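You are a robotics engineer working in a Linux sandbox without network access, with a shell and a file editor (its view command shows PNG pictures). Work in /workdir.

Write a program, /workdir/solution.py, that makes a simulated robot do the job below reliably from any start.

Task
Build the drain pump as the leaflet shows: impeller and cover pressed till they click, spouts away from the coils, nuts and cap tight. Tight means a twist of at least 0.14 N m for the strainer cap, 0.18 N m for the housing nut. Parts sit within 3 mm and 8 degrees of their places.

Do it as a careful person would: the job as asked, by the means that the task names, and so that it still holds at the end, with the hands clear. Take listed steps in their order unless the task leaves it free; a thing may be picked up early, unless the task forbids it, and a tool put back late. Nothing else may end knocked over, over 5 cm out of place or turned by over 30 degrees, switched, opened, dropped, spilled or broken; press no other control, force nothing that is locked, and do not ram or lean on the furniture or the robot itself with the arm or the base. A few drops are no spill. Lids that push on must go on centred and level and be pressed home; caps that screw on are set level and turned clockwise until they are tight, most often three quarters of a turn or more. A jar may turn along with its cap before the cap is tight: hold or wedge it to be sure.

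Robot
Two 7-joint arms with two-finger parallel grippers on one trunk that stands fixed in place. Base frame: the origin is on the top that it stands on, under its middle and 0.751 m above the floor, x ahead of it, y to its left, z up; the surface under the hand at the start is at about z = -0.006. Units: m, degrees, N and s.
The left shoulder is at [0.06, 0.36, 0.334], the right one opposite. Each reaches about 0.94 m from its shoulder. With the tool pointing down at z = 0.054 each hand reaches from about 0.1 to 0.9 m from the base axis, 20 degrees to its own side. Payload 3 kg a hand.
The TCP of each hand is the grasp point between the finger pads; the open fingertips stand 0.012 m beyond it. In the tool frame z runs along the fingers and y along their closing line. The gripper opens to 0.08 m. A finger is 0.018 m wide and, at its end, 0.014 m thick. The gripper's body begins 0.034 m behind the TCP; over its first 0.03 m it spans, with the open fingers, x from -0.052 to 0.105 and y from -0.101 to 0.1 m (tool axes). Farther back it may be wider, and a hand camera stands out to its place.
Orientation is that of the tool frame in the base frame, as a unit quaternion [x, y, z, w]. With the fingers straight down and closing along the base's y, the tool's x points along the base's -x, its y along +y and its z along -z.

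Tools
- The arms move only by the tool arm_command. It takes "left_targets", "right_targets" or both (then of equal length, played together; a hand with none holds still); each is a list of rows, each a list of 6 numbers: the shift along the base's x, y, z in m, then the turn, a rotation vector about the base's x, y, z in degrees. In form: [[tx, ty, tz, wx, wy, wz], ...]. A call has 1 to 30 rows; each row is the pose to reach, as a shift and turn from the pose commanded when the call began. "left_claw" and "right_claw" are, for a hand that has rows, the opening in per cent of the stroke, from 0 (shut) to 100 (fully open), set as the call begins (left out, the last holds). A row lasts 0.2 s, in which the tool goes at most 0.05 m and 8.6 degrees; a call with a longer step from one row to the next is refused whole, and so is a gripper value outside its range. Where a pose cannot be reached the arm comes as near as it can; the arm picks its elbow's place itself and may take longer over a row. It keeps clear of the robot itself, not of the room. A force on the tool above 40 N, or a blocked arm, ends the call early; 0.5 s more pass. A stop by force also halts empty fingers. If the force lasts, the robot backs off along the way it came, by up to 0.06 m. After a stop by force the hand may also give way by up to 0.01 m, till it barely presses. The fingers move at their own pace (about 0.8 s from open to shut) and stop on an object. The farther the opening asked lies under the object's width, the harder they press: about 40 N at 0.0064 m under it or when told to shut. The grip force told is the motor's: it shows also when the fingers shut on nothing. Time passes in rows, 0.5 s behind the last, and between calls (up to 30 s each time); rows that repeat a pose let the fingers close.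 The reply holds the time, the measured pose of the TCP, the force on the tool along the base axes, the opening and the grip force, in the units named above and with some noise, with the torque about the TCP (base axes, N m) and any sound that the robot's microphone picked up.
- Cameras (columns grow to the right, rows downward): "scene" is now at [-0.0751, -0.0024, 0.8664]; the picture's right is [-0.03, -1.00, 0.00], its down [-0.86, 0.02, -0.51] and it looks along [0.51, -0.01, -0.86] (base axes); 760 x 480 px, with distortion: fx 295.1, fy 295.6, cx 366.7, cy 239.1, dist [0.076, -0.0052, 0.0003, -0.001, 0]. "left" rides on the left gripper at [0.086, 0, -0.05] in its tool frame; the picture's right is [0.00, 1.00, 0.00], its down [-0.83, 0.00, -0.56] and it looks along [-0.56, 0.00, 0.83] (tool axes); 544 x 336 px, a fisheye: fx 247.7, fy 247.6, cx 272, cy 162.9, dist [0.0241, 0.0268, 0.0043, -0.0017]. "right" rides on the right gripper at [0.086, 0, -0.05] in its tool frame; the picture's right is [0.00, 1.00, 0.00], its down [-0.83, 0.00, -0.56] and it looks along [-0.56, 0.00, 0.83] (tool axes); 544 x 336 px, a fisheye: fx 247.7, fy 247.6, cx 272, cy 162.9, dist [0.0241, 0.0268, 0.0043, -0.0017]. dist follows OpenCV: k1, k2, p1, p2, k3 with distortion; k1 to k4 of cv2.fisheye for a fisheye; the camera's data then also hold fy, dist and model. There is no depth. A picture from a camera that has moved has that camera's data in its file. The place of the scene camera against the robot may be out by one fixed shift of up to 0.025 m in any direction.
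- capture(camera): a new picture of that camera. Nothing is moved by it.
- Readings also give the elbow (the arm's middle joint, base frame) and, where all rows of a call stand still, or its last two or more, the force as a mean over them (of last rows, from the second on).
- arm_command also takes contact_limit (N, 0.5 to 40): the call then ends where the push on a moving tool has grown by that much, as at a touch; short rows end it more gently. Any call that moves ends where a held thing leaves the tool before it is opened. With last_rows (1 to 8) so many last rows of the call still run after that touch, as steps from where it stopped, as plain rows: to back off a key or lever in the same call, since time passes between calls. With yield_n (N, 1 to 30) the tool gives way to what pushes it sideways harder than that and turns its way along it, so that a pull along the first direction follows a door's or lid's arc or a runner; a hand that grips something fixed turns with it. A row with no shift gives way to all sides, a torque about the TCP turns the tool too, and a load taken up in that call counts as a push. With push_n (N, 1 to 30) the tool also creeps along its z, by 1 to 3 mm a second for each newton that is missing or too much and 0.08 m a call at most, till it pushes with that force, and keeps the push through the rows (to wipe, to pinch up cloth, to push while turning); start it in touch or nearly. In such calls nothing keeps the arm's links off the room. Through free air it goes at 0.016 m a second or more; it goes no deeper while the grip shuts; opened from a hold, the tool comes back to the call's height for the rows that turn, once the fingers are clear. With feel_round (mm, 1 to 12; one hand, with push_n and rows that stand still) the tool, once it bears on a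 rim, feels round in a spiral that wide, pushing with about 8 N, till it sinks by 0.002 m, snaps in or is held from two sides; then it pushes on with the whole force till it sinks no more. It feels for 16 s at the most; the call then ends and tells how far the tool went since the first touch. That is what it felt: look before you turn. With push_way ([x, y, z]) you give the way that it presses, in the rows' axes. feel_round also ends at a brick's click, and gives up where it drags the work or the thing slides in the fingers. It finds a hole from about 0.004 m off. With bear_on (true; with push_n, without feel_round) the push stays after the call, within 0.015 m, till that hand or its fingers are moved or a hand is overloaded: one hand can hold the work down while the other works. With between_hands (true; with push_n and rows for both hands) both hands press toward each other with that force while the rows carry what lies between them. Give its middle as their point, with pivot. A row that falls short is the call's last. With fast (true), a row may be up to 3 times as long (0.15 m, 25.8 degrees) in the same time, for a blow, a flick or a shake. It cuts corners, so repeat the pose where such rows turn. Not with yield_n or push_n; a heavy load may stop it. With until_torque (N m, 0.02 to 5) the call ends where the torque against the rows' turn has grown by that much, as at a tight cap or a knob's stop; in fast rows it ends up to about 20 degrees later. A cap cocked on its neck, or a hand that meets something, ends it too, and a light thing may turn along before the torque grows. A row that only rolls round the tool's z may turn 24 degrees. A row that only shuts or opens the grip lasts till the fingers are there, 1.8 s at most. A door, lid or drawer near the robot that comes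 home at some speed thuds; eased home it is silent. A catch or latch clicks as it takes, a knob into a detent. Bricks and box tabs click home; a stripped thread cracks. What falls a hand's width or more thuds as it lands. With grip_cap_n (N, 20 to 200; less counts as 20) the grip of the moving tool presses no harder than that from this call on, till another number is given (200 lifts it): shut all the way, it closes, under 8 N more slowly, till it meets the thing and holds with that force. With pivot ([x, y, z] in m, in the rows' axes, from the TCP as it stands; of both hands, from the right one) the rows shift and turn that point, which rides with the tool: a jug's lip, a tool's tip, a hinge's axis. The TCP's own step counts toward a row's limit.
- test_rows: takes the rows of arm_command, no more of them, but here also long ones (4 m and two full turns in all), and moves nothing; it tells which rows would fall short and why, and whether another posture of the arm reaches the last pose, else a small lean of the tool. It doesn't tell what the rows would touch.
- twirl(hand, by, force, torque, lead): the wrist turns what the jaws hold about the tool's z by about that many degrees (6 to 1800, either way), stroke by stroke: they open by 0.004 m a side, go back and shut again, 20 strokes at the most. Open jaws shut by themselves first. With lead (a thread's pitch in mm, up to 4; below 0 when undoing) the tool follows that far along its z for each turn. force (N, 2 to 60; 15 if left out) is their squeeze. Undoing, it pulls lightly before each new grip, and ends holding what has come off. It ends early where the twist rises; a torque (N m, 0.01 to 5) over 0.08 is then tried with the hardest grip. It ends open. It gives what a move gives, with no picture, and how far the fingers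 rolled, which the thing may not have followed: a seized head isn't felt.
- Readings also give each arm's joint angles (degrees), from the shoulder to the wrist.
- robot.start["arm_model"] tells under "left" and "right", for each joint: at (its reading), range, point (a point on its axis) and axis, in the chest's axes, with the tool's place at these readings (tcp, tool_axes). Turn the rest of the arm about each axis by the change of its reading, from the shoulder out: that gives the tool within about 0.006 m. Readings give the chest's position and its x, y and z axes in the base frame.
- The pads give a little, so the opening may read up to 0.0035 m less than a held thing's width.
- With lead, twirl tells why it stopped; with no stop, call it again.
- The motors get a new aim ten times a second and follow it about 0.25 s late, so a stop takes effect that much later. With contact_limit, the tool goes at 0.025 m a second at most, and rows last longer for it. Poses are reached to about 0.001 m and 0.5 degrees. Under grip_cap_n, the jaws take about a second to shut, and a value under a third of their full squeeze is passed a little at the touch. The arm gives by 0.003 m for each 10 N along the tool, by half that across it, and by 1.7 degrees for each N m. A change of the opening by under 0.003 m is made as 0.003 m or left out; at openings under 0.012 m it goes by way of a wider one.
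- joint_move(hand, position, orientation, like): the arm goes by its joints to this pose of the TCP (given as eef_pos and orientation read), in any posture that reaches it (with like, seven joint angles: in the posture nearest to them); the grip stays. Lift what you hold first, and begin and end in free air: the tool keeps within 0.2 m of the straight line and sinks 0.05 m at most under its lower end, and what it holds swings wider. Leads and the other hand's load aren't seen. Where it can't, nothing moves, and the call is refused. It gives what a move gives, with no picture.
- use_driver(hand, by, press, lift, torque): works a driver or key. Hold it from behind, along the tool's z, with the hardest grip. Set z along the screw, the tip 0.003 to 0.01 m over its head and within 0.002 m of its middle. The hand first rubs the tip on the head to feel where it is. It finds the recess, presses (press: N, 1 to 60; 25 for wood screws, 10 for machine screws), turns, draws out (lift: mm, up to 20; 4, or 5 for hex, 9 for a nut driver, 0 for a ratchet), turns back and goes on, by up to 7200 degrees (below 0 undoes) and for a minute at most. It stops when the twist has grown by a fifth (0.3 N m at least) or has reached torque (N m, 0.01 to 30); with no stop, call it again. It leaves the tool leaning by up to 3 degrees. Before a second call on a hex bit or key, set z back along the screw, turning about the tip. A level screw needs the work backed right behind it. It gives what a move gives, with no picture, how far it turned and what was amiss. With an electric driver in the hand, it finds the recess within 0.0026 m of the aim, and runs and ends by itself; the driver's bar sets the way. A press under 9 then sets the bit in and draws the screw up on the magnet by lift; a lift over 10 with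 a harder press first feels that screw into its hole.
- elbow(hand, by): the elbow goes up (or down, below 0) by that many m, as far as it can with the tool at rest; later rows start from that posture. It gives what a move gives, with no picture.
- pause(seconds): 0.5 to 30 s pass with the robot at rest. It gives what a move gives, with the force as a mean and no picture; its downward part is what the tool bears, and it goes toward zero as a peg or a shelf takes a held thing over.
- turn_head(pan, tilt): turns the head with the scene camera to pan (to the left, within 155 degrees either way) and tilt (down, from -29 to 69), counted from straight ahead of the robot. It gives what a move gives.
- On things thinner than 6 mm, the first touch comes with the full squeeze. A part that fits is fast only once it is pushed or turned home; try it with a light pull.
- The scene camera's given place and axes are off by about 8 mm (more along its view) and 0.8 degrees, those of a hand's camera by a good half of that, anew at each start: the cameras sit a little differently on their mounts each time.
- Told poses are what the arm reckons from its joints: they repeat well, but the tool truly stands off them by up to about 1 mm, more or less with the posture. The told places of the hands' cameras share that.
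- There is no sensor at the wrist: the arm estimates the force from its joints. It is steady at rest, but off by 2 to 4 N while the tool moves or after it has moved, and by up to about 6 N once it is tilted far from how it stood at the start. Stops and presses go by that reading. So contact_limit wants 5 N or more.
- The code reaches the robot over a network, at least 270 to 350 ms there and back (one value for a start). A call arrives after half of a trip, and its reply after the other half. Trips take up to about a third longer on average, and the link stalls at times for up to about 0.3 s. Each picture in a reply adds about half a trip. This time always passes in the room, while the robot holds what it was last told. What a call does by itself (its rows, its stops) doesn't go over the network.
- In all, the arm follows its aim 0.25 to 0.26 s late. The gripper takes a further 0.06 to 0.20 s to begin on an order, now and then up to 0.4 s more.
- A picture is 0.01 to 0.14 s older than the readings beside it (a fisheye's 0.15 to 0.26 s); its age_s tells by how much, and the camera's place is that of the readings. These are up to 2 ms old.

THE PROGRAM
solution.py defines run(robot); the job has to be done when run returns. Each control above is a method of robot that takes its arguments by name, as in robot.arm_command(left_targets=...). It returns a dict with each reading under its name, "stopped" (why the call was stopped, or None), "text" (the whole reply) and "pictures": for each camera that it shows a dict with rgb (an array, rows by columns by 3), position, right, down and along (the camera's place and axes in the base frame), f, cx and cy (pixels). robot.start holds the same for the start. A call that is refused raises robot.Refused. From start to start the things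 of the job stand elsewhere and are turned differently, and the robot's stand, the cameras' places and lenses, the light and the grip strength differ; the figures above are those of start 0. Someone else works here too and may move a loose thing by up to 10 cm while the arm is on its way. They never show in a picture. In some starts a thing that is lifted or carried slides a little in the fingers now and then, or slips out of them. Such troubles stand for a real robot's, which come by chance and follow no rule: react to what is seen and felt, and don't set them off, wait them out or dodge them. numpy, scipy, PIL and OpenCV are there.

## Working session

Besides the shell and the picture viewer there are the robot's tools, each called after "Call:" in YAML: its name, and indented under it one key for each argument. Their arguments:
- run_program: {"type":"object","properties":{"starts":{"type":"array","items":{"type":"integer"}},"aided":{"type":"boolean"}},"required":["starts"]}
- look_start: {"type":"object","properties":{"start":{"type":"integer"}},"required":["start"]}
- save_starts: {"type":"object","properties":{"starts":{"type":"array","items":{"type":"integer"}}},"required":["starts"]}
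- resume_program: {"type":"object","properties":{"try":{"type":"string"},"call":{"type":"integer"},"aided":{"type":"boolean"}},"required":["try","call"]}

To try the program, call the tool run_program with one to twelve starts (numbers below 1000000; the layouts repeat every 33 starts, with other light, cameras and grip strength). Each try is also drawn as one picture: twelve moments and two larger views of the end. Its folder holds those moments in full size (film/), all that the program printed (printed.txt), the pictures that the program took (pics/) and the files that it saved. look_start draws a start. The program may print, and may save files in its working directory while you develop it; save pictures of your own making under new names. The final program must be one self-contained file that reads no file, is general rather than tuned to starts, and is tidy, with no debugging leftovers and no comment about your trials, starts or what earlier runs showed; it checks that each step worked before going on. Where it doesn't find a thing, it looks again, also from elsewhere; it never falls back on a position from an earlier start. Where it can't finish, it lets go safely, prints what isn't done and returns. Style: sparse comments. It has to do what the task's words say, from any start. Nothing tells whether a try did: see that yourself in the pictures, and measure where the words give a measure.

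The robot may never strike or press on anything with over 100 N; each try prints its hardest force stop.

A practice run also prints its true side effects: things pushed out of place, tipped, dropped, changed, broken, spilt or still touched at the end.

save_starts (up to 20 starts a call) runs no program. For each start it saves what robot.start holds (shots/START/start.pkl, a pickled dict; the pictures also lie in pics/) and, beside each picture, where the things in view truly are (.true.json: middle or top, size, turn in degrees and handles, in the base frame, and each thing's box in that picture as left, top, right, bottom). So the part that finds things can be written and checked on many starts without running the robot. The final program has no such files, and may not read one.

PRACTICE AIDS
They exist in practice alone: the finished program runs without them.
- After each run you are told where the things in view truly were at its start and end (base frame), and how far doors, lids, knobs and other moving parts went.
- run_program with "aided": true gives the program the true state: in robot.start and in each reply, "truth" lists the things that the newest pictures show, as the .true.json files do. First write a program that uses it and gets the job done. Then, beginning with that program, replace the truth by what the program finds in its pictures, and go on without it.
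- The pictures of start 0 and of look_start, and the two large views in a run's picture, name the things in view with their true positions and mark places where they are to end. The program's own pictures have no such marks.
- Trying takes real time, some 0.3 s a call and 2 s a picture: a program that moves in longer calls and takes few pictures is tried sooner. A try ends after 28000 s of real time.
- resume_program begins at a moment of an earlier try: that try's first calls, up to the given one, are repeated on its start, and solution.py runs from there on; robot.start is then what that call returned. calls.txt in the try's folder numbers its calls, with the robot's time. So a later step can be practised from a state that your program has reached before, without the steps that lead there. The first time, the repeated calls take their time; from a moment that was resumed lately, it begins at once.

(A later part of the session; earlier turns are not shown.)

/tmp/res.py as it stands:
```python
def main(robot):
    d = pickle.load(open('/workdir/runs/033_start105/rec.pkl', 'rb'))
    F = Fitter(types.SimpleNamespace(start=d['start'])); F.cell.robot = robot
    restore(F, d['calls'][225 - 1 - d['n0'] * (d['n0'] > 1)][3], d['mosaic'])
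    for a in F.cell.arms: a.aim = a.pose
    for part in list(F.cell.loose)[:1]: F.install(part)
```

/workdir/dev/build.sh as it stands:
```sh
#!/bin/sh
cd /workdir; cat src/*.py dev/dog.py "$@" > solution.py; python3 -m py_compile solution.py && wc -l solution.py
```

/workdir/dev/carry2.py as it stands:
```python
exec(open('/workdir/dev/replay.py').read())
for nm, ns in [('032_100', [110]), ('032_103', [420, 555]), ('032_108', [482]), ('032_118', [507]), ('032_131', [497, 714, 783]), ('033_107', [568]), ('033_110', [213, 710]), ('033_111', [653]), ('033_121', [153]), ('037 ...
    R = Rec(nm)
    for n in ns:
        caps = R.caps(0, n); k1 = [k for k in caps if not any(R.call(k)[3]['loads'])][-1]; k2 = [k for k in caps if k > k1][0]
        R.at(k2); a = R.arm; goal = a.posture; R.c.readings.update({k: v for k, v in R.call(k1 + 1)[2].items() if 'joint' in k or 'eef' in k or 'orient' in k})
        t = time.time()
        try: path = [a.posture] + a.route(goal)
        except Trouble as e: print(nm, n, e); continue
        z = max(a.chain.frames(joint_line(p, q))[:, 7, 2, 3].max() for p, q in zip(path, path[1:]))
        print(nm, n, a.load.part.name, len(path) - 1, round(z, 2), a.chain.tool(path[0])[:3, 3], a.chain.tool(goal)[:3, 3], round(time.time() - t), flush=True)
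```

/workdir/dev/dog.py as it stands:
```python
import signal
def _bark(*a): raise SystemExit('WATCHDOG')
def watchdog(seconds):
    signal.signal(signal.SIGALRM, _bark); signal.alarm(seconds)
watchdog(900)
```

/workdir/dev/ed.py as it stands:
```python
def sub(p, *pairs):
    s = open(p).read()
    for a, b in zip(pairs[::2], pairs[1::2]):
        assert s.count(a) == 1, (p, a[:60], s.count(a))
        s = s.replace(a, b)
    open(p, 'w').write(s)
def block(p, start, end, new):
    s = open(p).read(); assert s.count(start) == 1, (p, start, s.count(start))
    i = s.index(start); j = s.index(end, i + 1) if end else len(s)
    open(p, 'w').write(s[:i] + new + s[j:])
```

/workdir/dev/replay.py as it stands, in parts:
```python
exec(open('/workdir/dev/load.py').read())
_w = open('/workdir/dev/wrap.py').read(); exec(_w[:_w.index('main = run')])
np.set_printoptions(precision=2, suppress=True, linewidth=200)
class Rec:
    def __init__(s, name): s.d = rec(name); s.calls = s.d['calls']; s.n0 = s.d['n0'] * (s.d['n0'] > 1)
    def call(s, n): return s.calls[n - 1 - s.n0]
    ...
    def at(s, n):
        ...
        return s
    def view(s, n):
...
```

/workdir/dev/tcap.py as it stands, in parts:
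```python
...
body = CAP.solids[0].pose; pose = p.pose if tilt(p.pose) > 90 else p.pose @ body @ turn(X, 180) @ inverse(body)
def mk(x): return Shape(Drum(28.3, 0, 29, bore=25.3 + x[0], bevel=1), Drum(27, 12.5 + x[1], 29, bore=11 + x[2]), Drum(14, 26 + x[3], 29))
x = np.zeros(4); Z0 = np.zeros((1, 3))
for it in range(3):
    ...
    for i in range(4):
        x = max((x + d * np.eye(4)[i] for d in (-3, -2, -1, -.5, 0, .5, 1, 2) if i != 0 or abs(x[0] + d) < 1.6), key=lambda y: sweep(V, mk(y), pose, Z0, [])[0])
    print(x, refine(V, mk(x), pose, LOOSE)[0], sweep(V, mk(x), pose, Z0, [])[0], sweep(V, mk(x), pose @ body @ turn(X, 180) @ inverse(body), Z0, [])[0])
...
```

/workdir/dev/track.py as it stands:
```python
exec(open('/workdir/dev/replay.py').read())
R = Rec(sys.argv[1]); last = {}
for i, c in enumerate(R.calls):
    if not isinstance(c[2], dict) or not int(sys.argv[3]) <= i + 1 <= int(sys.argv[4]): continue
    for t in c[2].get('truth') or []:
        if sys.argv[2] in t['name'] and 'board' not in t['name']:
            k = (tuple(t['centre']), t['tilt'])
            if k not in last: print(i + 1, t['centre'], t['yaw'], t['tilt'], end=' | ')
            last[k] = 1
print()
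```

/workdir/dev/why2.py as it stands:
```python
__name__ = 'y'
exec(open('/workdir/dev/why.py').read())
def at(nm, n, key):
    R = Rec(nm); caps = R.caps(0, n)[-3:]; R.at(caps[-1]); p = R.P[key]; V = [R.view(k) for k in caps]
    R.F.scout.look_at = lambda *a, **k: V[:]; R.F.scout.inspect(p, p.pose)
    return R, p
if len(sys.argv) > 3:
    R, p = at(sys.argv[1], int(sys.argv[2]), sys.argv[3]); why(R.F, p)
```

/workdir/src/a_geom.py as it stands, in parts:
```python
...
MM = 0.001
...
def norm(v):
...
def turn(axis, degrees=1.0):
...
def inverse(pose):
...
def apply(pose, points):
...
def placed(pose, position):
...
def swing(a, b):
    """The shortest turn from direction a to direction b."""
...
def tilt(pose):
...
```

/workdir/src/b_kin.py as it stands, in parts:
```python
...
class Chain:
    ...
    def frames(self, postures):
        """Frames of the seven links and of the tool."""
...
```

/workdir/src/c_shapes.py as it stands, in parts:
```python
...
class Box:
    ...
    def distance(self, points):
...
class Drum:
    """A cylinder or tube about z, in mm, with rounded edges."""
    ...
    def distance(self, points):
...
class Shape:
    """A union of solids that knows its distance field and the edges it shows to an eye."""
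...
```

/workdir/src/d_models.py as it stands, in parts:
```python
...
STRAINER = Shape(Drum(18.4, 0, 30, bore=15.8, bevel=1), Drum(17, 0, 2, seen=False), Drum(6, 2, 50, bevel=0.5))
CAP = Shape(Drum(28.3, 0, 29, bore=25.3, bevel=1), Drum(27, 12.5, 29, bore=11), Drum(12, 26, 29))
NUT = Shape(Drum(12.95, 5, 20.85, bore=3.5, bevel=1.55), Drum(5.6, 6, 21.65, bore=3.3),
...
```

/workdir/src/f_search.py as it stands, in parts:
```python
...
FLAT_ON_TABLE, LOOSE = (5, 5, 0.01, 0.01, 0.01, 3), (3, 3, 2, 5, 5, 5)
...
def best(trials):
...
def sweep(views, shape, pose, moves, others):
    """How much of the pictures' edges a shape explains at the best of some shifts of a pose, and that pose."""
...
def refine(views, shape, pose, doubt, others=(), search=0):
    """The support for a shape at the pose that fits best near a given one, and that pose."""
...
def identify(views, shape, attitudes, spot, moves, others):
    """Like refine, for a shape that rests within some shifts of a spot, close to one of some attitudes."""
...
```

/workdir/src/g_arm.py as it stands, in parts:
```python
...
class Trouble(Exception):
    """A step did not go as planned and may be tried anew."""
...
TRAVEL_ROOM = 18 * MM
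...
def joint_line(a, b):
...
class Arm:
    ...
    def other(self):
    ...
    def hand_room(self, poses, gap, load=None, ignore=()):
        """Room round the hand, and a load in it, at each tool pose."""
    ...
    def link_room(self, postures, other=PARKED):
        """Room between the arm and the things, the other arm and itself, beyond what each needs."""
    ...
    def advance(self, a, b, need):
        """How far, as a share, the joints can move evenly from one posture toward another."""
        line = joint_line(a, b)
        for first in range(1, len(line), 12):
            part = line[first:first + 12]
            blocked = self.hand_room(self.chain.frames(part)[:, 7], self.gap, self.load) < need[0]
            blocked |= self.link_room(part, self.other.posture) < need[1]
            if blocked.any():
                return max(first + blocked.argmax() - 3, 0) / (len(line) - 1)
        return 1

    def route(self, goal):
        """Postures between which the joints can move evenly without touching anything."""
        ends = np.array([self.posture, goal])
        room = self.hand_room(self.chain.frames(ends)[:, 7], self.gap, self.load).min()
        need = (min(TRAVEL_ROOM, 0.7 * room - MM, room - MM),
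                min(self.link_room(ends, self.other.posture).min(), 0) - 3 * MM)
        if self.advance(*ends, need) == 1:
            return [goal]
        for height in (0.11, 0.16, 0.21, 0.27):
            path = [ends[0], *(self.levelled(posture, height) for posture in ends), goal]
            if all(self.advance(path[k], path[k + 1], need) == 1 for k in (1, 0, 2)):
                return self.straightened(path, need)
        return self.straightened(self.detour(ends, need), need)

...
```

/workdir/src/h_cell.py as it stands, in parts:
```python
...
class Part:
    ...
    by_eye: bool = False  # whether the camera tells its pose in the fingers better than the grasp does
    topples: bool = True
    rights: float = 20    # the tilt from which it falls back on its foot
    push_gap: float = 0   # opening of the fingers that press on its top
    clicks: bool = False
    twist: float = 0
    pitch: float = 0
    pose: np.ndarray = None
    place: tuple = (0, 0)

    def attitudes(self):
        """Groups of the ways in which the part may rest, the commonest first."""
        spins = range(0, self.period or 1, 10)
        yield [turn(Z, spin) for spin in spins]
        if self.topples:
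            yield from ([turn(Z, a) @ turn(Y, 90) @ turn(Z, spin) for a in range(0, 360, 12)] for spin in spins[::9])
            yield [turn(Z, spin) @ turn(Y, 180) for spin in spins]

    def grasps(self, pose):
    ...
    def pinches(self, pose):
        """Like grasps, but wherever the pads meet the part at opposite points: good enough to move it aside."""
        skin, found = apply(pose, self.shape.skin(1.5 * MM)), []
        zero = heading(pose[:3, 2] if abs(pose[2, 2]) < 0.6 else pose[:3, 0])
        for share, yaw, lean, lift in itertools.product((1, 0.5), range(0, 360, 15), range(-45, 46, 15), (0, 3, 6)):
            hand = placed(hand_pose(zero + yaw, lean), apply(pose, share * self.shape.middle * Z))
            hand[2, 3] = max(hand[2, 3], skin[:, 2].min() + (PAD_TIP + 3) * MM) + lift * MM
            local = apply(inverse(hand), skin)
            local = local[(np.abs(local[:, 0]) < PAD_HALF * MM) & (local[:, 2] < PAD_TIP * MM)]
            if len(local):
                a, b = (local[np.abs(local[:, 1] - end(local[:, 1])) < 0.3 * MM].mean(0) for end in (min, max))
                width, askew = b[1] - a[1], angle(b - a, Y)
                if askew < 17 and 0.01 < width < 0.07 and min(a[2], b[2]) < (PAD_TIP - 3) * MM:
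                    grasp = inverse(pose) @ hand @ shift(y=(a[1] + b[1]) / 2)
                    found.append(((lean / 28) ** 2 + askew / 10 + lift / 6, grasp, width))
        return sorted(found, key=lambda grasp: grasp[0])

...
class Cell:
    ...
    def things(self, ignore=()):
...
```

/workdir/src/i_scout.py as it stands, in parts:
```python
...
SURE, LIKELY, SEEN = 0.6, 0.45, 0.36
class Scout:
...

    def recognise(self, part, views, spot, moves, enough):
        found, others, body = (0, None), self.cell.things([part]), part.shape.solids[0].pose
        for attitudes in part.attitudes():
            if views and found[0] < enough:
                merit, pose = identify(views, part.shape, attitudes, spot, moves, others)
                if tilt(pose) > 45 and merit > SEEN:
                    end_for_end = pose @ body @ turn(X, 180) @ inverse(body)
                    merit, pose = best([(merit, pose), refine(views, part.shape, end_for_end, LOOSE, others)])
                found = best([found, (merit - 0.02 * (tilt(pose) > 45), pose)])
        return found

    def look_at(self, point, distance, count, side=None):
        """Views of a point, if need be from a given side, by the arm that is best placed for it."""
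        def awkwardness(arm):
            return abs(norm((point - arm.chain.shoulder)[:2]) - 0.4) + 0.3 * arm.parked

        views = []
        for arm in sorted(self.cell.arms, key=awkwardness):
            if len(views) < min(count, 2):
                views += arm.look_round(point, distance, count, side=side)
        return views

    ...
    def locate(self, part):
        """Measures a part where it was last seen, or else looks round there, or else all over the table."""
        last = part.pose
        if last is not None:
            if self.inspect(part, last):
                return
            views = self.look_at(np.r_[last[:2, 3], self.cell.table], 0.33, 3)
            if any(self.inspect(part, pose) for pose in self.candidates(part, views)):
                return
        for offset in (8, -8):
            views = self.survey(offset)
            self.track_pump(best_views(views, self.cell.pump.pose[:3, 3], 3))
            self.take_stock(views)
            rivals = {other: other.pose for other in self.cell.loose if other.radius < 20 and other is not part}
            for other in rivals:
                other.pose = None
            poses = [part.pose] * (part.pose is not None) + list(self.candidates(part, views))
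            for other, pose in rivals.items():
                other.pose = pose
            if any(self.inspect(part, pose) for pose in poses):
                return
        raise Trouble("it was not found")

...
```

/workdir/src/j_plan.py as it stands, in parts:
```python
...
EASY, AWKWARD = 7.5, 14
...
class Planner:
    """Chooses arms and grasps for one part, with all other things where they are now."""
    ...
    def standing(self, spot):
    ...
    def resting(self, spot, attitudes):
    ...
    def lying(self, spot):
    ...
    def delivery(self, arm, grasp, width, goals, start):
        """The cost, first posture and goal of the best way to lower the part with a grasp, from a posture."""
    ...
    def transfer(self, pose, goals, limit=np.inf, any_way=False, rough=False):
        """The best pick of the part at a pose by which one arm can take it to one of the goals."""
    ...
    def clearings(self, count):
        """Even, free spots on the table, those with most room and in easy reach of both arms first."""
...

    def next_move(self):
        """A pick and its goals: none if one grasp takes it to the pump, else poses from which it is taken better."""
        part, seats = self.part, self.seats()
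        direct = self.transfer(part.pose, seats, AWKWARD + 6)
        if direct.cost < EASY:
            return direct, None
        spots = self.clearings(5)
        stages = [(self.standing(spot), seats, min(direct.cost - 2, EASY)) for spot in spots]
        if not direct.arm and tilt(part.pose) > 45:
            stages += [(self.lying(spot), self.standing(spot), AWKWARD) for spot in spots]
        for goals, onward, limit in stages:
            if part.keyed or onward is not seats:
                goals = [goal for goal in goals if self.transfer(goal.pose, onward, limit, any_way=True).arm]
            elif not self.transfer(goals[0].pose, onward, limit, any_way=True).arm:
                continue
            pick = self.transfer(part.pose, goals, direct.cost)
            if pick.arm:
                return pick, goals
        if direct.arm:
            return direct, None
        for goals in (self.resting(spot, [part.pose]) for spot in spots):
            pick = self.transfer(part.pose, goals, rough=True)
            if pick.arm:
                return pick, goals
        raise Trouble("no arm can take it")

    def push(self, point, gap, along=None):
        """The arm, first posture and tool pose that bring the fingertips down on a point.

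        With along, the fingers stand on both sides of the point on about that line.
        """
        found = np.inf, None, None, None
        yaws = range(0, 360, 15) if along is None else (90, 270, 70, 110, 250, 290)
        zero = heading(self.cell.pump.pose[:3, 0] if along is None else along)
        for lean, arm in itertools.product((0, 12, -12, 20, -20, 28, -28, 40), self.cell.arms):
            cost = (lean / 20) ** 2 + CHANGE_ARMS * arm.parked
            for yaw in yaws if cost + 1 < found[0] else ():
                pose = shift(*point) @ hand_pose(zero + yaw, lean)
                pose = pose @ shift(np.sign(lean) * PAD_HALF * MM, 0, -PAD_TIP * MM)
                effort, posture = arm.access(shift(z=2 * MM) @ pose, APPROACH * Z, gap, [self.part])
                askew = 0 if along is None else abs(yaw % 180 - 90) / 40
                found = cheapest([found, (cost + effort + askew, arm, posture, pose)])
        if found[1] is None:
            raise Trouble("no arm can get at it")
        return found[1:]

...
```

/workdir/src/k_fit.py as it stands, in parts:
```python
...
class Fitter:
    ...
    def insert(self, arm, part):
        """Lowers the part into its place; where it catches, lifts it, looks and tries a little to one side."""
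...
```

View /tmp/m.png

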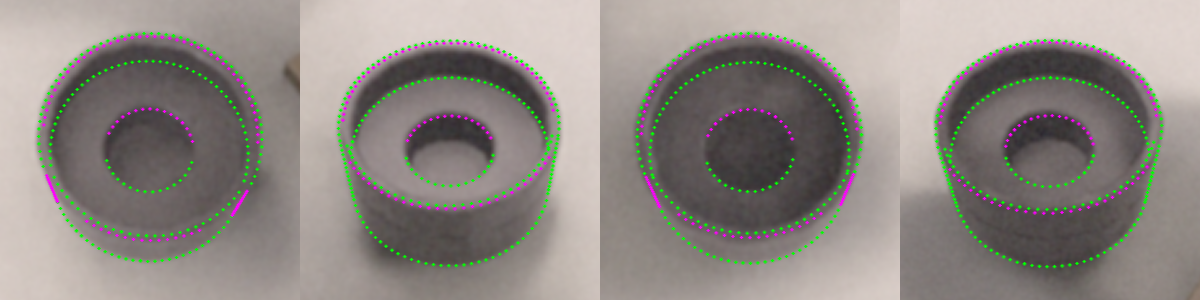

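```bash
cd /workdir && python3 - <<'EOF'
import sys; sys.path.insert(0,'dev')
from ed import sub, block
sub('src/g_arm.py',
"""            blocked = self.hand_room(self.chain.frames(part)[:, 7], self.gap, self.load) < need[0]
""",
"""            tools = self.chain.frames(part)[:, 7]
            blocked = (self.hand_room(tools, self.gap, self.load) < need[0]) | (tools[:, 2, 3] > ceiling)
""",
"""        line = joint_line(a, b)
        for first""",
"""        line = joint_line(a, b)
        ceiling = max(self.chain.frames([a, b])[:, 7, 2, 3].max() + 0.05, 0.3) if self.load else np.inf
        for first""")
sub('src/d_models.py', "CAP = Shape(Drum(28.3, 0, 29, bore=25.3, bevel=1), Drum(27, 12.5, 29, bore=11), Drum(12, 26, 29))",
"CAP = Shape(Drum(28.3, 0, 29, bore=25, bevel=1), Drum(25.1, 14, 28, bore=12), Drum(12.1, 26, 28), Drum(27, 27, 29))")
sub('dev/tcap.py', "Shape(Drum(28.3, 0, 29, bore=25.3 + x[0], bevel=1), Drum(27, 12.5 + x[1], 29, bore=11 + x[2]), Drum(14, 26 + x[3], 29))",
"Shape(Drum(28.3, 0, 29, bore=25 + x[0], bevel=1), Drum(25.1 + x[0], 14 + x[1], 28, bore=12 + x[2]), Drum(12.1 + x[2], 26 + x[3], 28), Drum(27, 27, 29))",
"if i != 0 or abs(x[0] + d) < 1.6", "if i != 0 or -1.6 < x[0] + d < .6")
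EOF
timeout 560 python3 dev/tcap.py; timeout 300 python3 dev/carry2.py | cut -d'[' -f1 | tr '\n' '|'
```

```text
[ 0.5 -1.   0.  -0.5] 0.6570449204193389 388.2883242458316 228.9339735679661
[ 0.5 -1.5  0.5  0.5] 0.6671843159578097 381.38876457571547 227.97910572155288
[ 0.5 -1.5  0.5 -0.5] 0.6569468965306936 391.0725896750676 227.99747860564406
032_100 110 rotor 2 0.16 |032_103 420 second housing nut 3 0.21 |032_103 555 strainer 2 0.23 |032_108 482 second housing nut 2 0.73 |032_118 507 second housing nut 3 0.21 |032_131 497 second housing nut 3 0.16 |032_131 714 strainer 2 0.24 |032_131 783 strainer cap 2 0.21 |033_107 568 first housing nut 2 0.17 |033_110 213 rotor 3 0.16 |033_110 710 strainer 2 0.22 |033_111 653 strainer cap 4 0.2 |033_121 153 rotor 2 0.15 |037_135 117 rotor 2 0.15 |037_135 615 strainer cap 2 0.2 |037_149 562 strainer 2 0.22 |037_156 418 second housing nut 3 0.16 |037_157 341 first housing nut 2 0.15 |037_157 709 strainer cap 2 0.2 |037_161 343 first housing nut 2 0.15 |037_161 464 second housing nut 2 0.15 |
```

View /tmp/m.png

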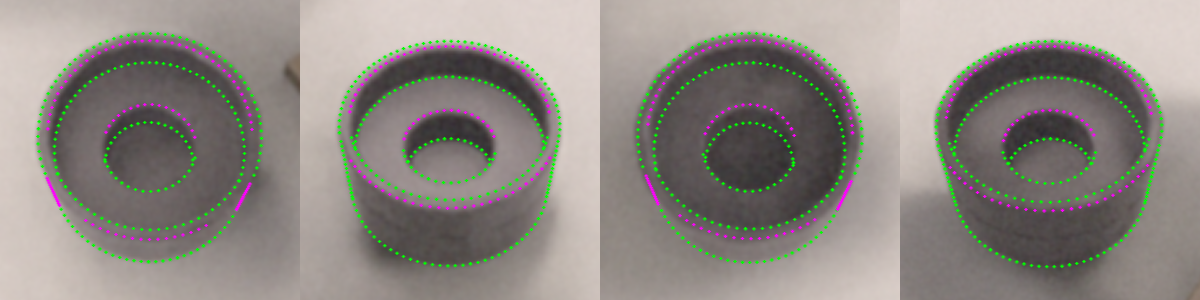

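```bash
cd /workdir && python3 - <<'EOF'
import sys; sys.path.insert(0,'dev')
from ed import sub, block
sub('src/g_arm.py',
"""        ceiling = max(self.chain.frames([a, b])[:, 7, 2, 3].max() + 0.05, 0.3) if self.load else np.inf
""", "",
"""            blocked = (self.hand_room(tools, self.gap, self.load) < need[0]) | (tools[:, 2, 3] > ceiling)
            blocked |= self.link_room(part, self.other.posture) < need[1]
""",
"""            blocked = (self.hand_room(tools, self.gap, self.load) < hand_room) | (tools[:, 2, 3] > ceiling)
            blocked |= self.link_room(part, self.other.posture) < link_room
""",
"""        line = joint_line(a, b)
        for first""",
"""        line, (hand_room, link_room, ceiling) = joint_line(a, b), need
        for first""",
"""        room = self.hand_room(self.chain.frames(ends)[:, 7], self.gap, self.load).min()
        need = (min(TRAVEL_ROOM, 0.7 * room - MM, room - MM),
                min(self.link_room(ends, self.other.posture).min(), 0) - 3 * MM)
""",
"""        tools = self.chain.frames(ends)[:, 7]
        room = self.hand_room(tools, self.gap, self.load).min()
        need = (min(TRAVEL_ROOM, 0.7 * room - MM, room - MM),
                min(self.link_room(ends, self.other.posture).min(), 0) - 3 * MM,
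                max(*tools[:, 2, 3], 0.22) + 0.08 * (1 + self.cell.setbacks) if self.load else np.inf)
""")
sub('src/d_models.py', 
"CAP = Shape(Drum(28.3, 0, 29, bore=25, bevel=1), Drum(25.1, 14, 28, bore=12), Drum(12.1, 26, 28), Drum(27, 27, 29))",
"CAP = Shape(Drum(28.3, 0, 29, bore=25.3, bevel=1), Drum(25.4, 13, 28, bore=12.3), Drum(12.4, 26, 28), Drum(27, 27, 29))")
block('src/i_scout.py', "    def recognise(", "    def look_at(",
'''    def recognise(self, part, views, spot, moves, enough):
        found, others, body = (0, None), self.cell.things([part]), part.shape.solids[0].pose
        for attitudes in part.attitudes():
            if views and found[0] < enough:
                merit, pose = identify(views, part.shape, attitudes, spot, moves, others)
                end_for_end = pose @ body @ turn(X, 180) @ inverse(body)
                if part.shape is CAP:
                    pose = best(sweep(views, CAP, way, np.zeros((1, 3)), others) for way in (pose, end_for_end))[1]
                elif tilt(pose) > 45 and merit > SEEN:
                    merit, pose = best([(merit, pose), refine(views, part.shape, end_for_end, LOOSE, others)])
                if self.credible(part, apply(pose, part.shape.middle)):
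                    found = best([found, (merit - 0.02 * (tilt(pose) > 45), pose)])
        return found

    def credible(self, part, point):
        """A part is not within the robot, and hardly where it has twice seemed to be but could not be taken."""
        gaps = [thing.shape.distance(apply(inverse(thing.pose), point)) for thing in self.cell.body]
        return min(gaps) > 0 and sum(norm(point - spot) < 0.04 for spot in part.dead_ends) < 2

''')
EOF
timeout 300 python3 dev/carry2.py | cut -d'[' -f1 | awk '{print $NF}' | tr '\n' ' '; cat dev/bench.py
```

```text
0.16 0.21 0.23 0.28 0.21 0.16 0.24 0.21 0.17 0.16 0.22 0.2 0.15 0.15 0.2 0.22 0.16 0.15 0.2 0.15 0.15 exec(open('/workdir/dev/replay.py').read())
def sets(names, only=None):
    for nm in names:
        R = Rec(nm)
        for name, guess, t, a, b in R.d['ck']['sets']:
            key = name.split()[-1] + ('2' if 'second' in name else '')
            if only and key.rstrip('2') not in only: continue
            caps = R.caps(a + 1, b)
            if not caps: print('NO VIEWS', nm, name); continue
            R.at(caps[-1]); p = R.P[key]; p.pose = guess
            t2 = min(D.truth[t['name']], key=lambda u: norm(np.subtract(u['centre'], t['centre'])))
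            now = [u for n in caps for u in R.call(n)[2]['truth'] if u['name'] == t['name']]
            if not any(norm(np.subtract(u['centre'], t['centre'])) < .004 for u in now): continue
            yield nm, R, p, [R.view(n) for n in caps], t2
ALL = [f'029_{s}' for s in (35, 37, 38, 41, 42, 46, 47, 51, 55, 60, 65, 52)]
def errs(p, pose, t):
    m = apply(pose, [0, .017, .039] if p.shape is HOUSING else p.shape.middle); e = (m - t['centre']) / MM
    ti = tilt(pose); ti = min(ti, 180 - ti) if not p.topples else ti
    return e, ti - t['tilt'], wrap(heading(pose[:3, 0]) - t['yaw'], p.period) if p.period and t['tilt'] < 45 else 0
if __name__ == '__main__':
    half = int(sys.argv[1]); out = []
    for nm, R, p, V, t in sets(ALL[half::2], sys.argv[2:]):
        t0 = time.time(); R.F.scout.look_at = lambda *a, **k: V[:3]; got = []
        rc = R.F.scout.recognise
        def spy(*a, **k): got.append(rc(*a, **k)); return got[-1]
        R.F.scout.recognise = spy; ok = R.F.scout.inspect(p, p.pose)
        out.append((nm, p.name.split()[-1], got[-1][0], t['tilt'], *errs(p, p.pose if ok else got[-1][1], t), time.time() - t0, got[-1][1], errs(p, got[-1][1], t)[1]))
    pickle.dump(out, open(f'/tmp/bench{half}.pkl', 'wb'))
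```

```bash
cd /workdir && python3 - <<'EOF'
import sys; sys.path.insert(0,'dev')
from ed import sub, block
block('src/j_plan.py', "    def next_move(", "    def push(",
'''    def staged(self, goals, onward, ease, limit=np.inf, rough=False):
        """The best pick toward those goals from which the part can be taken onward with some ease, and those goals."""
        if not self.transfer(self.part.pose, goals, limit, True, rough).arm:
            return None
        if self.part.period or tilt(goals[0].pose):
            goals = [goal for goal in goals if self.transfer(goal.pose, onward, ease, any_way=True).arm]
        elif not self.transfer(goals[0].pose, onward, ease, any_way=True).arm:
            return None
        pick = self.transfer(self.part.pose, goals, limit, rough=rough)
        return (pick, goals) if pick.arm else None

    def moves(self):
        """Picks with their goals, in the order of choice; one that takes the part right to the pump has no goals."""
        pose, seats = self.part.pose, self.seats()
        direct = self.transfer(pose, seats, AWKWARD + 6)
        if direct.cost < EASY:
            yield direct, None
        spots, toppled = self.clearings(8), round(tilt(pose) / 90)
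        for spot in spots:
            yield self.staged(self.standing(spot), seats, min(direct.cost - 2, EASY), direct.cost)
        if direct.arm:
            yield direct, None
        for ease, spot in itertools.product((EASY, AWKWARD), spots if toppled else ()):
            yield self.staged(self.lying(spot), self.standing(spot), ease)
        for ease, spot in itertools.product((EASY, AWKWARD), spots):
            onward = (seats, self.standing(spot), self.lying(spot))[toppled]
            yield self.staged(self.resting(spot, [pose]), onward, ease, rough=True)

    def next_move(self):
        for move in filter(None, self.moves()):
            return move
        self.part.dead_ends.append(apply(self.part.pose, self.part.shape.middle))
        raise Trouble("no arm can take it")

''')
sub('src/j_plan.py', "if self.part.period or tilt(goals[0].pose):", "if self.part.keyed or tilt(goals[0].pose) > 45:")
sub('src/h_cell.py', "    place: tuple = (0, 0)\n", "    place: tuple = (0, 0)\n    dead_ends: list = dataclasses.field(default_factory=list)\n",
 "(lean / 28) ** 2 + askew / 10 + lift / 6, grasp", "(lean / 28) ** 2 + askew / 10 + lift / 6 + width / 0.015, grasp")
sub('src/i_scout.py', "< 0.04 for spot in part.dead_ends", "< 0.025 for spot in part.dead_ends",
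 '        raise Trouble("it was not found")', '        part.dead_ends.clear()\n        raise Trouble("it was not found")')
EOF
cat > dev/t147.py <<'EOF'
import sys; A = sys.argv[1:]; sys.argv = sys.argv[:1]
exec(open('/workdir/dev/why2.py').read())
def chain(F, p, n=5):
    out = ''
    for _ in range(n):
        t = time.time(); pl = Planner(F.scout, p)
        try: pick, goals = pl.next_move()
        except Trouble as e: return out + f' !!! {e} [{time.time() - t:.0f}]'
        lean = (180 - tilt(pick.grasp)) * np.sign(pick.grasp[2, 0] + 1e-6)
        g = pl.delivery(pick.arm, pick.grasp, pick.width, goals or pl.seats(), pick.posture)[2]; p.pose = g.pose
        out += f' | {pick.arm.side[0]} lean {lean:.0f} w {pick.width / MM:.0f} cost {pick.cost:.1f} -> {g.pose[:2, 3]} tilt {tilt(g.pose):.0f} [{time.time() - t:.0f}]'
        if goals is None: return out
        if tilt(p.pose) < 45: p.pose = placed(swing(p.pose[:3, 2], Z) @ p.pose, goals[0].pose[:3, 3])
    return out + ' !!! LOOP'
for a in A:
    nm, n, key = a.split(':'); R, p = at(nm, int(n), key); print(a, round(tilt(p.pose)), chain(R.F, p), flush=True)
EOF
(timeout 560 python3 dev/t147.py 037_147:129:rotor 037_147:156:rotor 037_147:491:rotor > /tmp/a.txt &) ; timeout 560 python3 dev/t147.py 037_157:627:cap 033_107:94:rotor 033_110:99:rotor; sleep 20; cat /tmp/a.txt
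```

```text
037_157:627:cap 180  | r lean 156 w 56 cost 2.7 -> [ 0.45 -0.03] tilt 90 [25] | r lean -36 w 56 cost 3.3 -> [0.4  0.21] tilt 0 [0]
033_107:94:rotor 91  | r lean 84 w 56 cost 10.8 -> [0.13 0.06] tilt 91 [17] | l lean -48 w 12 cost 6.7 -> [0.18 0.  ] tilt 4 [2] | l lean 12 w 12 cost 2.0 -> [0.36 0.05] tilt 0 [3]
033_110:99:rotor 92  | r lean -121 w 22 cost 8.0 -> [ 0.39 -0.07] tilt 92 [12] | l lean -42 w 12 cost 7.0 -> [0.3  0.13] tilt 0 [1]
037_147:129:rotor 91  | r lean -76 w 40 cost 7.9 -> [ 0.13 -0.03] tilt 91 [29] | l lean -48 w 12 cost 6.7 -> [0.15 0.  ] tilt 4 [2] | r lean 12 w 12 cost 2.3 -> [0.31 0.06] tilt 0 [3]
037_147:156:rotor 91  | l lean -76 w 40 cost 8.7 -> [ 0.12 -0.08] tilt 91 [30] | r lean -42 w 12 cost 6.5 -> [0.31 0.06] tilt 0 [1]
037_147:491:rotor 91  | r lean 72 w 12 cost 10.6 -> [0.44 0.09] tilt 4 [3] | r lean 6 w 12 cost 1.8 -> [0.31 0.06] tilt 0 [2]
```

```bash
cd /workdir && cat dev/res.sh; dev/res.sh 037_start157 627 2; sed -n 625,629p runs/037_start157/calls.txt | cut -c1-100
```

```text
#!/bin/sh
# usage: res.sh 033_start113 261 count
cat > /tmp/res.py <<F
def main(robot):
    d = pickle.load(open('/workdir/runs/$1/rec.pkl', 'rb'))
    F = Fitter(types.SimpleNamespace(start=d['start'])); F.cell.robot = robot
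    restore(F, d['calls'][$2 - 1 - d['n0'] * (d['n0'] > 1)][3], d['mosaic'])
    for a in F.cell.arms: a.aim = a.pose
    for part in list(F.cell.loose)[:${3:-1}]: F.install(part)
F
/workdir/dev/build.sh dev/wrap.py /tmp/res.py
2158 solution.py
625 1283.1 s test_rows
626 1286.7 s arm_command
627 1287.0 s capture
628 1289.4 s arm_command
629 1289.8 s test_rows
```

Call:
resume_program:
  try: "runs/037_start157"
  call: 627
  aided: true

```text
start 157: the program crashed; ended at 1287 s after 0 calls; force stops 0; side effects: none; picture: runs/038_start157/film.png
truly, at the start (base frame, m): pump motor middle [0.391, 0.216, 0.037], turned -133.0 degrees; magnet rotor middle [0.507, 0.529, 0.038], turned -38.0 degrees; brass bearing middle [0.24, 0.453, 0.003], turned -146.0 degrees; red pump seal middle [0.423, 0.514, 0.009], turned -141.0 degrees; pump housing middle [0.416, -0.195, 0.038], turned -173.0 degrees; blue strainer middle [0.297, 0.381, 0.03], turned -103.0 degrees; white impeller middle [0.507, 0.449, 0.014], turned 65.0 degrees; strainer cap middle [0.252, 0.055, 0.017], turned -136.0 degrees; housing nut middle [0.153, -0.064, 0.008], turned -18.0 degrees; housing nut middle [0.222, -0.116, 0.016], turned 174.0 degrees; yellow terminal cover middle [0.334, 0.543, 0.014], turned 174.0 degrees; pump leaflet middle [0.663, 0.235, 0.13], turned -94.0 degrees; rotor board middle [0.394, 0.446, 0.007], turned -96.0 degrees; housing board middle [0.348, -0.056, 0.001], turned -97.0 degrees
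truly, at the end (base frame, m): pump motor middle [0.39, 0.217, 0.037], turned -133.0 degrees; magnet rotor middle [0.399, 0.209, 0.05], turned -80.0 degrees; brass bearing middle [0.4, 0.209, 0.063], turned 140.0 degrees; red pump seal middle [0.399, 0.209, 0.063], turned 156.0 degrees; pump housing middle [0.412, 0.197, 0.096], turned -133.0 degrees; blue strainer middle [0.399, 0.209, 0.123], turned -116.0 degrees; white impeller middle [0.399, 0.209, 0.08], turned 93.0 degrees; strainer cap middle [0.19, 0.061, 0.011], turned 13.0 degrees; housing nut middle [0.442, 0.254, 0.074], turned 33.0 degrees; housing nut middle [0.357, 0.163, 0.074], turned -153.0 degrees; yellow terminal cover middle [0.334, 0.543, 0.014], turned 174.0 degrees; housing board middle [0.348, -0.056, 0.001], turned -97.0 degrees
WATCHDOG
```

```bash
cd /workdir && sed -i 's/^watchdog(900)/watchdog(6000)/' dev/dog.py && dev/res.sh 037_start157 627 2
```

```text
2158 solution.py
```

Call:
resume_program:
  try: "runs/037_start157"
  call: 627
  aided: true

```text
start 157: the program ran to its end; ended at 1670 s after 168 calls; force stops 0; side effects: none; picture: runs/039_start157/film.png
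truly, at the start (base frame, m): pump motor middle [0.391, 0.216, 0.037], turned -133.0 degrees; magnet rotor middle [0.507, 0.529, 0.038], turned -38.0 degrees; brass bearing middle [0.24, 0.453, 0.003], turned -146.0 degrees; red pump seal middle [0.423, 0.514, 0.009], turned -141.0 degrees; pump housing middle [0.416, -0.195, 0.038], turned -173.0 degrees; blue strainer middle [0.297, 0.381, 0.03], turned -103.0 degrees; white impeller middle [0.507, 0.449, 0.014], turned 65.0 degrees; strainer cap middle [0.252, 0.055, 0.017], turned -136.0 degrees; housing nut middle [0.153, -0.064, 0.008], turned -18.0 degrees; housing nut middle [0.222, -0.116, 0.016], turned 174.0 degrees; yellow terminal cover middle [0.334, 0.543, 0.014], turned 174.0 degrees; pump leaflet middle [0.663, 0.235, 0.13], turned -94.0 degrees; rotor board middle [0.394, 0.446, 0.007], turned -96.0 degrees; housing board middle [0.348, -0.056, 0.001], turned -97.0 degrees
truly, at the end (base frame, m): pump motor middle [0.39, 0.217, 0.037], turned -136.0 degrees; pump housing middle [0.41, 0.196, 0.096], turned -136.0 degrees; strainer cap middle [0.398, 0.209, 0.137], turned -41.0 degrees; housing nut middle [0.443, 0.251, 0.074], turned 30.0 degrees; housing nut middle [0.354, 0.165, 0.074], turned -156.0 degrees; yellow terminal cover middle [0.356, 0.252, 0.05], turned -137.0 degrees; rotor board middle [0.394, 0.446, 0.007], turned -96.0 degrees; pump leaflet middle [0.663, 0.235, 0.13], turned -94.0 degrees; housing board middle [0.348, -0.056, 0.001], turned -97.0 degrees
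```

```bash
cd /workdir && grep "inspect\|next_move\|TROUBLE\|take ->\|check_load\|DONE\|sink ->\|review" runs/039_start157/log.txt | cut -c1-170; python3 dev/stats.py 037 | cut -c1-220 | tail -30; grep -h END runs/037_*/log.txt
```

```text
 636   1300s    inspect -> True err [-0.17 -0.63  0.59] tilt 179.4/180 yaw -169.4/13.0 [11]
 636   1300s    next_move -> right cost 2.7 lean 156 STAGED [24]
 646   1342s    take -> err [-0.09 -0.04  0.59] tilt 179.3/180 yaw -169.7/13.0 [27]
 649   1349s        check_load -> err [-0.08 -0.11 -1.2 ] tilt 91.2/91 yaw -42.9/-150.0 [1]
 659   1368s    inspect -> True err [ 0.07 -0.38 -0.78] tilt 90.4/90 yaw -45.3/-135.0 [11]
 659   1368s    next_move -> right cost 3.3 lean 36 direct [0]
 667   1384s    take -> err [-0.69  0.44 -0.78] tilt 90.4/90 yaw -51.2/-135.0 [13]
 670   1391s        check_load -> err [-0.96  0.99  0.54] tilt 0.0/0 yaw 152.4/-39.0 [1]
 675   1399s      sink -> 1.5 [7]
 681   1408s      refine review 0.78
 681   1408s    review -> 6.9 err [-0.27 -0.24 -0.42] tilt 0.4/0 yaw -132.6/-39.0 TRUE on pump [ -0.29  -0.46 131.5 ] home 125.5 tilt 0 yaw 94.0 [6]
 716   1504s      refine review 0.75
 716   1504s    review -> 0.9 err [ 0.35 -0.41 -0.57] tilt 0.6/0 yaw -136.2/-41.0 TRUE on pump [ -0.2   -1.19 125.5 ] home 125.5 tilt 0 yaw 95.0 [6]
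 716   1504s  install -> DONE strainer cap TRUE on pump [ -0.2   -1.19 125.5 ] home 125.5 tilt 0 yaw 95.0 [328]
 727   1532s    inspect -> True err [ 0.05  0.71 -1.06] tilt 0.0/0 yaw 174.0/174.0 [19]
 727   1532s    next_move -> left cost 1.9 lean 12 STAGED [7]
 734   1552s    take -> err [ 0.31  0.09 -1.26] tilt 0.2/0 yaw 173.9/173.0 [14]
 739   1560s        check_load -> err [ 0.22 -0.25 -0.12] tilt 2.7/1 yaw 119.8/119.0 [1]
 750   1582s    inspect -> True err [ 0.28 -0.3  -1.4 ] tilt 0.0/0 yaw 119.0/119.0 [13]
 750   1582s    next_move -> right cost 3.5 lean 36 direct [2]
 762   1611s    take -> err [ 0.31  0.6  -1.3 ] tilt 0.1/0 yaw 118.8/119.0 [20]
 766   1617s        check_load -> err [-0.7   1.19 -1.14] tilt 0.1/0 yaw -136.1/-136.0 [1]
 771   1626s      sink -> -0.2 [8]
 780   1638s      refine review 0.75
 780   1638s    review -> 2.3 err [-0.66  0.08 -0.  ] tilt 0.4/0 yaw -135.7/-136.0 TRUE on pump [-0.57  0.4  45.  ] home 44 tilt 0 yaw 0.0 [8]
 795   1670s      refine review 0.81
 795   1670s    review -> 1.0 err [ 0.01  0.25 -0.32] tilt 0.5/0 yaw -136.7/-137.0 TRUE on pump [ 0.14 -0.3  44.  ] home 44 tilt 0 yaw -1.0 [6]
 795   1670s  install -> DONE terminal cover TRUE on pump [ 0.14 -0.3  44.  ] home 44 tilt 0 yaw -1.0 [160]
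rotor: pump [0.62 0.63 0.63] take [0.59 0.6  0.63] rev [0.64 0.67 0.67] sinks 10 short [] feel 0 load err [2.39 2.08 1.84] perr [0.9  0.74 1.16 0.66]
    z -0.6+-0.9 tilt max 1.7; 0: -1.0..1.3
bearing: pump [0.57 0.61 0.62] take [0.11 0.62 0.63] rev [0.63 0.66 0.68] sinks 10 short [] feel 2 load err [1.56 1.51 0.92] perr [1.1  0.91 1.16 0.59]
    z 0.0+-0.7 tilt max 1.8; 0: -0.1..2.1; 1: 0.1..2.8; 3: 2.3..3.8
impeller: pump [0.5  0.56 0.59] take [0.05 0.57 0.66] rev [0.54 0.56 0.62] sinks 10 short [] feel 1 load err [1.3  1.18 1.09] perr [1.22 1.27 1.16 0.92]
    z -0.2+-0.8 tilt max 1.2; 0: 0.3..1.7; 1: -0.5..2.9; 2: 0.2..2.2
seal: pump [0.48 0.56 0.56] take [0.67 0.7  0.73] rev [0.65 0.66 0.68] sinks 10 short [] feel 0 load err [2.02 1.61 1.2 ] perr [1.51 1.99 1.16 0.68]
    z -0.3+-0.7 tilt max 2.2; 0.5: 1.0..2.6; 1.5: 1.1..3.7; 2.5: 1.9..4.8; 3.5: 3.8..3.8
housing: pump [0.51 0.52 0.53] take [0.47 0.59 0.6 ] rev [0.63 0.64 0.64] sinks 16 short [18.9, 19.6, 19.2, 19.7, 19.1, 19.7] feel 5 load err [1.48 1.28 1.1 ] perr [1.66 2.41 1.16 1.21]
    z -0.4+-0.6 tilt max 0.5; 0: -0.4..0.9
nut: pump [0.47 0.48 0.5 ] take [0.12 0.6  0.61] rev [0.58 0.62 0.63] sinks 20 short [] feel 9 load err [1.34 1.29 1.13] perr [1.02 1.24 1.16 0.87]
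    z -0.2+-0.6 tilt max 1.8; 0.17: -0.8..1.0; 0.18: -1.0..0.9; 5.17: 5.7..6.7; 6.17: 5.3..6.8
strainer: pump [0.61 0.61 0.61] take [0.64 0.69 0.74] rev [0.52 0.55 0.58] sinks 10 short [] feel 2 load err [1.13 1.03 0.83] perr [1.37 1.04 1.15 0.75]
    z -0.2+-0.6 tilt max 1.4; 0: -0.8..1.4
cap: pump [0.56 0.57 0.58] take [0.42 0.51 0.62] rev [0.7  0.73 0.73] sinks 43 short [20.1, 20.0, 20.0, 20.0, 19.7, 19.7, 20.4, 20.4, 20.3, 20.4, 20.1, 20.0, 19.9, 19.8, 20.4, 20.4, 20.1, 20.1, 19.9, 19.7, 20.2, 19.8, 19
    z -1.3+-0.5 tilt max 2.7; 0: -0.4..1.1; 1: 0.1..0.8; 6: 5.6..6.3; 7: 5.5..6.7
cover: pump [0.38 0.51 0.54] take [0.65 0.67 0.77] rev [0.76 0.78 0.79] sinks 9 short [] feel 1 load err [1.07 0.95 0.91] perr [1.33 1.28 0.97 1.19]
    z -0.6+-0.5 tilt max 2.0; 0: -0.6..0.6; 1: -0.4..1.8; 2: 0.5..1.7
 699   1503s  END 2192
 714   1478s  END 2102
 670   1477s  END 2139
 635   1780s  END 2810
 730   1542s  END 2197
 679   1395s  END 1868
 759   1610s  END 2271
 276    782s  END 1297
 708   1502s  END 2213
1099   3092s        END 7000
 685   1399s  END 1989
 742   1551s  END 2176
```

```bash
cd /workdir && grep -c "sink -> 1[89]" runs/037_*/log.txt | grep -v ":0"; grep -B8 -A3 "met something" runs/037_start152/log.txt | cut -c1-220; python3 dev/track.py 037_152 cover 1 759; grep -B3 "cannot go" runs/037_start156/log.txt | cut -c1-200
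```

```text
runs/037_start157/log.txt:12
runs/037_start161/log.txt:6
 684   1467s    inspect -> True err [-0.4  -0.47 -0.77] tilt 0.0/0 yaw 29.6/-150.0 [39]
 684   1467s    next_move -> left cost 5.4 lean 30 direct [2]
 684   1467s    take 
 685   1471s      . l 1 [0. 0. 0. 0. 0. 0.] {'left_claw': 50.0} at [178.1 -17.8 111.1] F [0.9, 1.4, 0.5] Tz 0.12 gap 0.0406 0.1 
 687   1476s      . l 20 [ -9.22  11.31 -38.93  31.02 -25.12 107.54] {} at [169.2  -5.8  72.3] F [0.0, 2.1, -0.7] Tz 0.1 gap 0.0406 0.1 
 689   1479s      . l 8 [ -4.47   5.51 -13.59  15.22 -15.78  38.73] {} at [164.1  -0.5  58.9] F [-1.5, 1.8, 0.3] Tz 0.0 gap 0.0406 0.0 
 690   1479s      refine take 0.83
 691   1482s      . l 10 [  0.92   0.02 -45.    -0.    -0.    -0.  ] {'contact_limit': 8} at [165.4  -0.8  15.4] F [-1.1, 0.3, 1.1] Tz 0.12 gap 0.0406 0.0 stopped in row 10 (left hand): the force on the tool changed by a
 691   1482s    take TROUBLE the hand met something on its way to it
 691   1482s    recover 
 692   1484s      . l 3 [ 0.  0. 15.  0.  0.  0.] {'contact_limit': 10} at [165.8  -0.6  31.1] F [-0.9, 1.5, 0.4] Tz 0.07 gap 0.0406 0.1 
 693   1485s      . l 4 [ 0.4   0.2  15.7  -0.07  0.04  0.12] {'contact_limit': 10} at [165.9  -0.2  45.9] F [0.1, 1.7, 0.1] Tz 0.12 gap 0.0406 0.1 
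1 [0.213, 0.243, 0.004] 77.0 0 | 643 [0.214, 0.242, 0.049] 77.0 0 | 644 [0.213, 0.243, 0.049] 77.0 0 | 645 [0.23, 0.139, 0.039] -30.0 21 | 647 [0.172, 0.008, 0.048] -143.0 3 | 649 [0.165, 0.001, 0.049] -150.0 0 | 650 [0.165, 0.0, 0.049] -150.0 0 | 651 [0.165, 0.0, 0.01] -150.0 0 | 652 [0.165, 0.0, 0.004] -150.0 0 | 730 [0.238, 0.02, 0.074] -42.0 13 | 732 [0.347, -0.036, 0.091] 1.0 0 | 734 [0.347, -0.037, 0.071] 0.0 0 | 735 [0.347, -0.036, 0.063] 0.0 0 | 736 [0.347, -0.036, 0.062] 0.0 0 | 737 [0.347, -0.036, 0.054] -1.0 0 | 738 [0.347, -0.036, 0.052] 0.0 1 | 739 [0.347, -0.035, 0.05] -1.0 0 | 748 [0.347, -0.035, 0.048] 0.0 0 | 
 407    852s        . r 2 [ 0.  0.  0.  0.  0. -0.] {} at [  56.5 -747.4  293.7] F [-1.1, -0.6, 0.2] Tz -0.04 gap 0.0338 0.0 
 409    856s        . l 11 [113.16 158.58 203.47  13.03 -26.12   2.51] {} at [ 364.5 -250.5  276.1] F [0.5, 0.8, -0.7] Tz 0.11 gap 0.0246 25.3 
 412    864s        . l 20 [ -85.14 -167.21 -204.6    22.83   15.35 -104.5 ] {} at [-22.82  38.83 263.21] F [-0.7, 0.9, -0.5] Tz 0.19 gap 0.0246 25.5 
 413    864s      hover TROUBLE the arm cannot go that way
 413    864s    insert TROUBLE the arm cannot go that way
```

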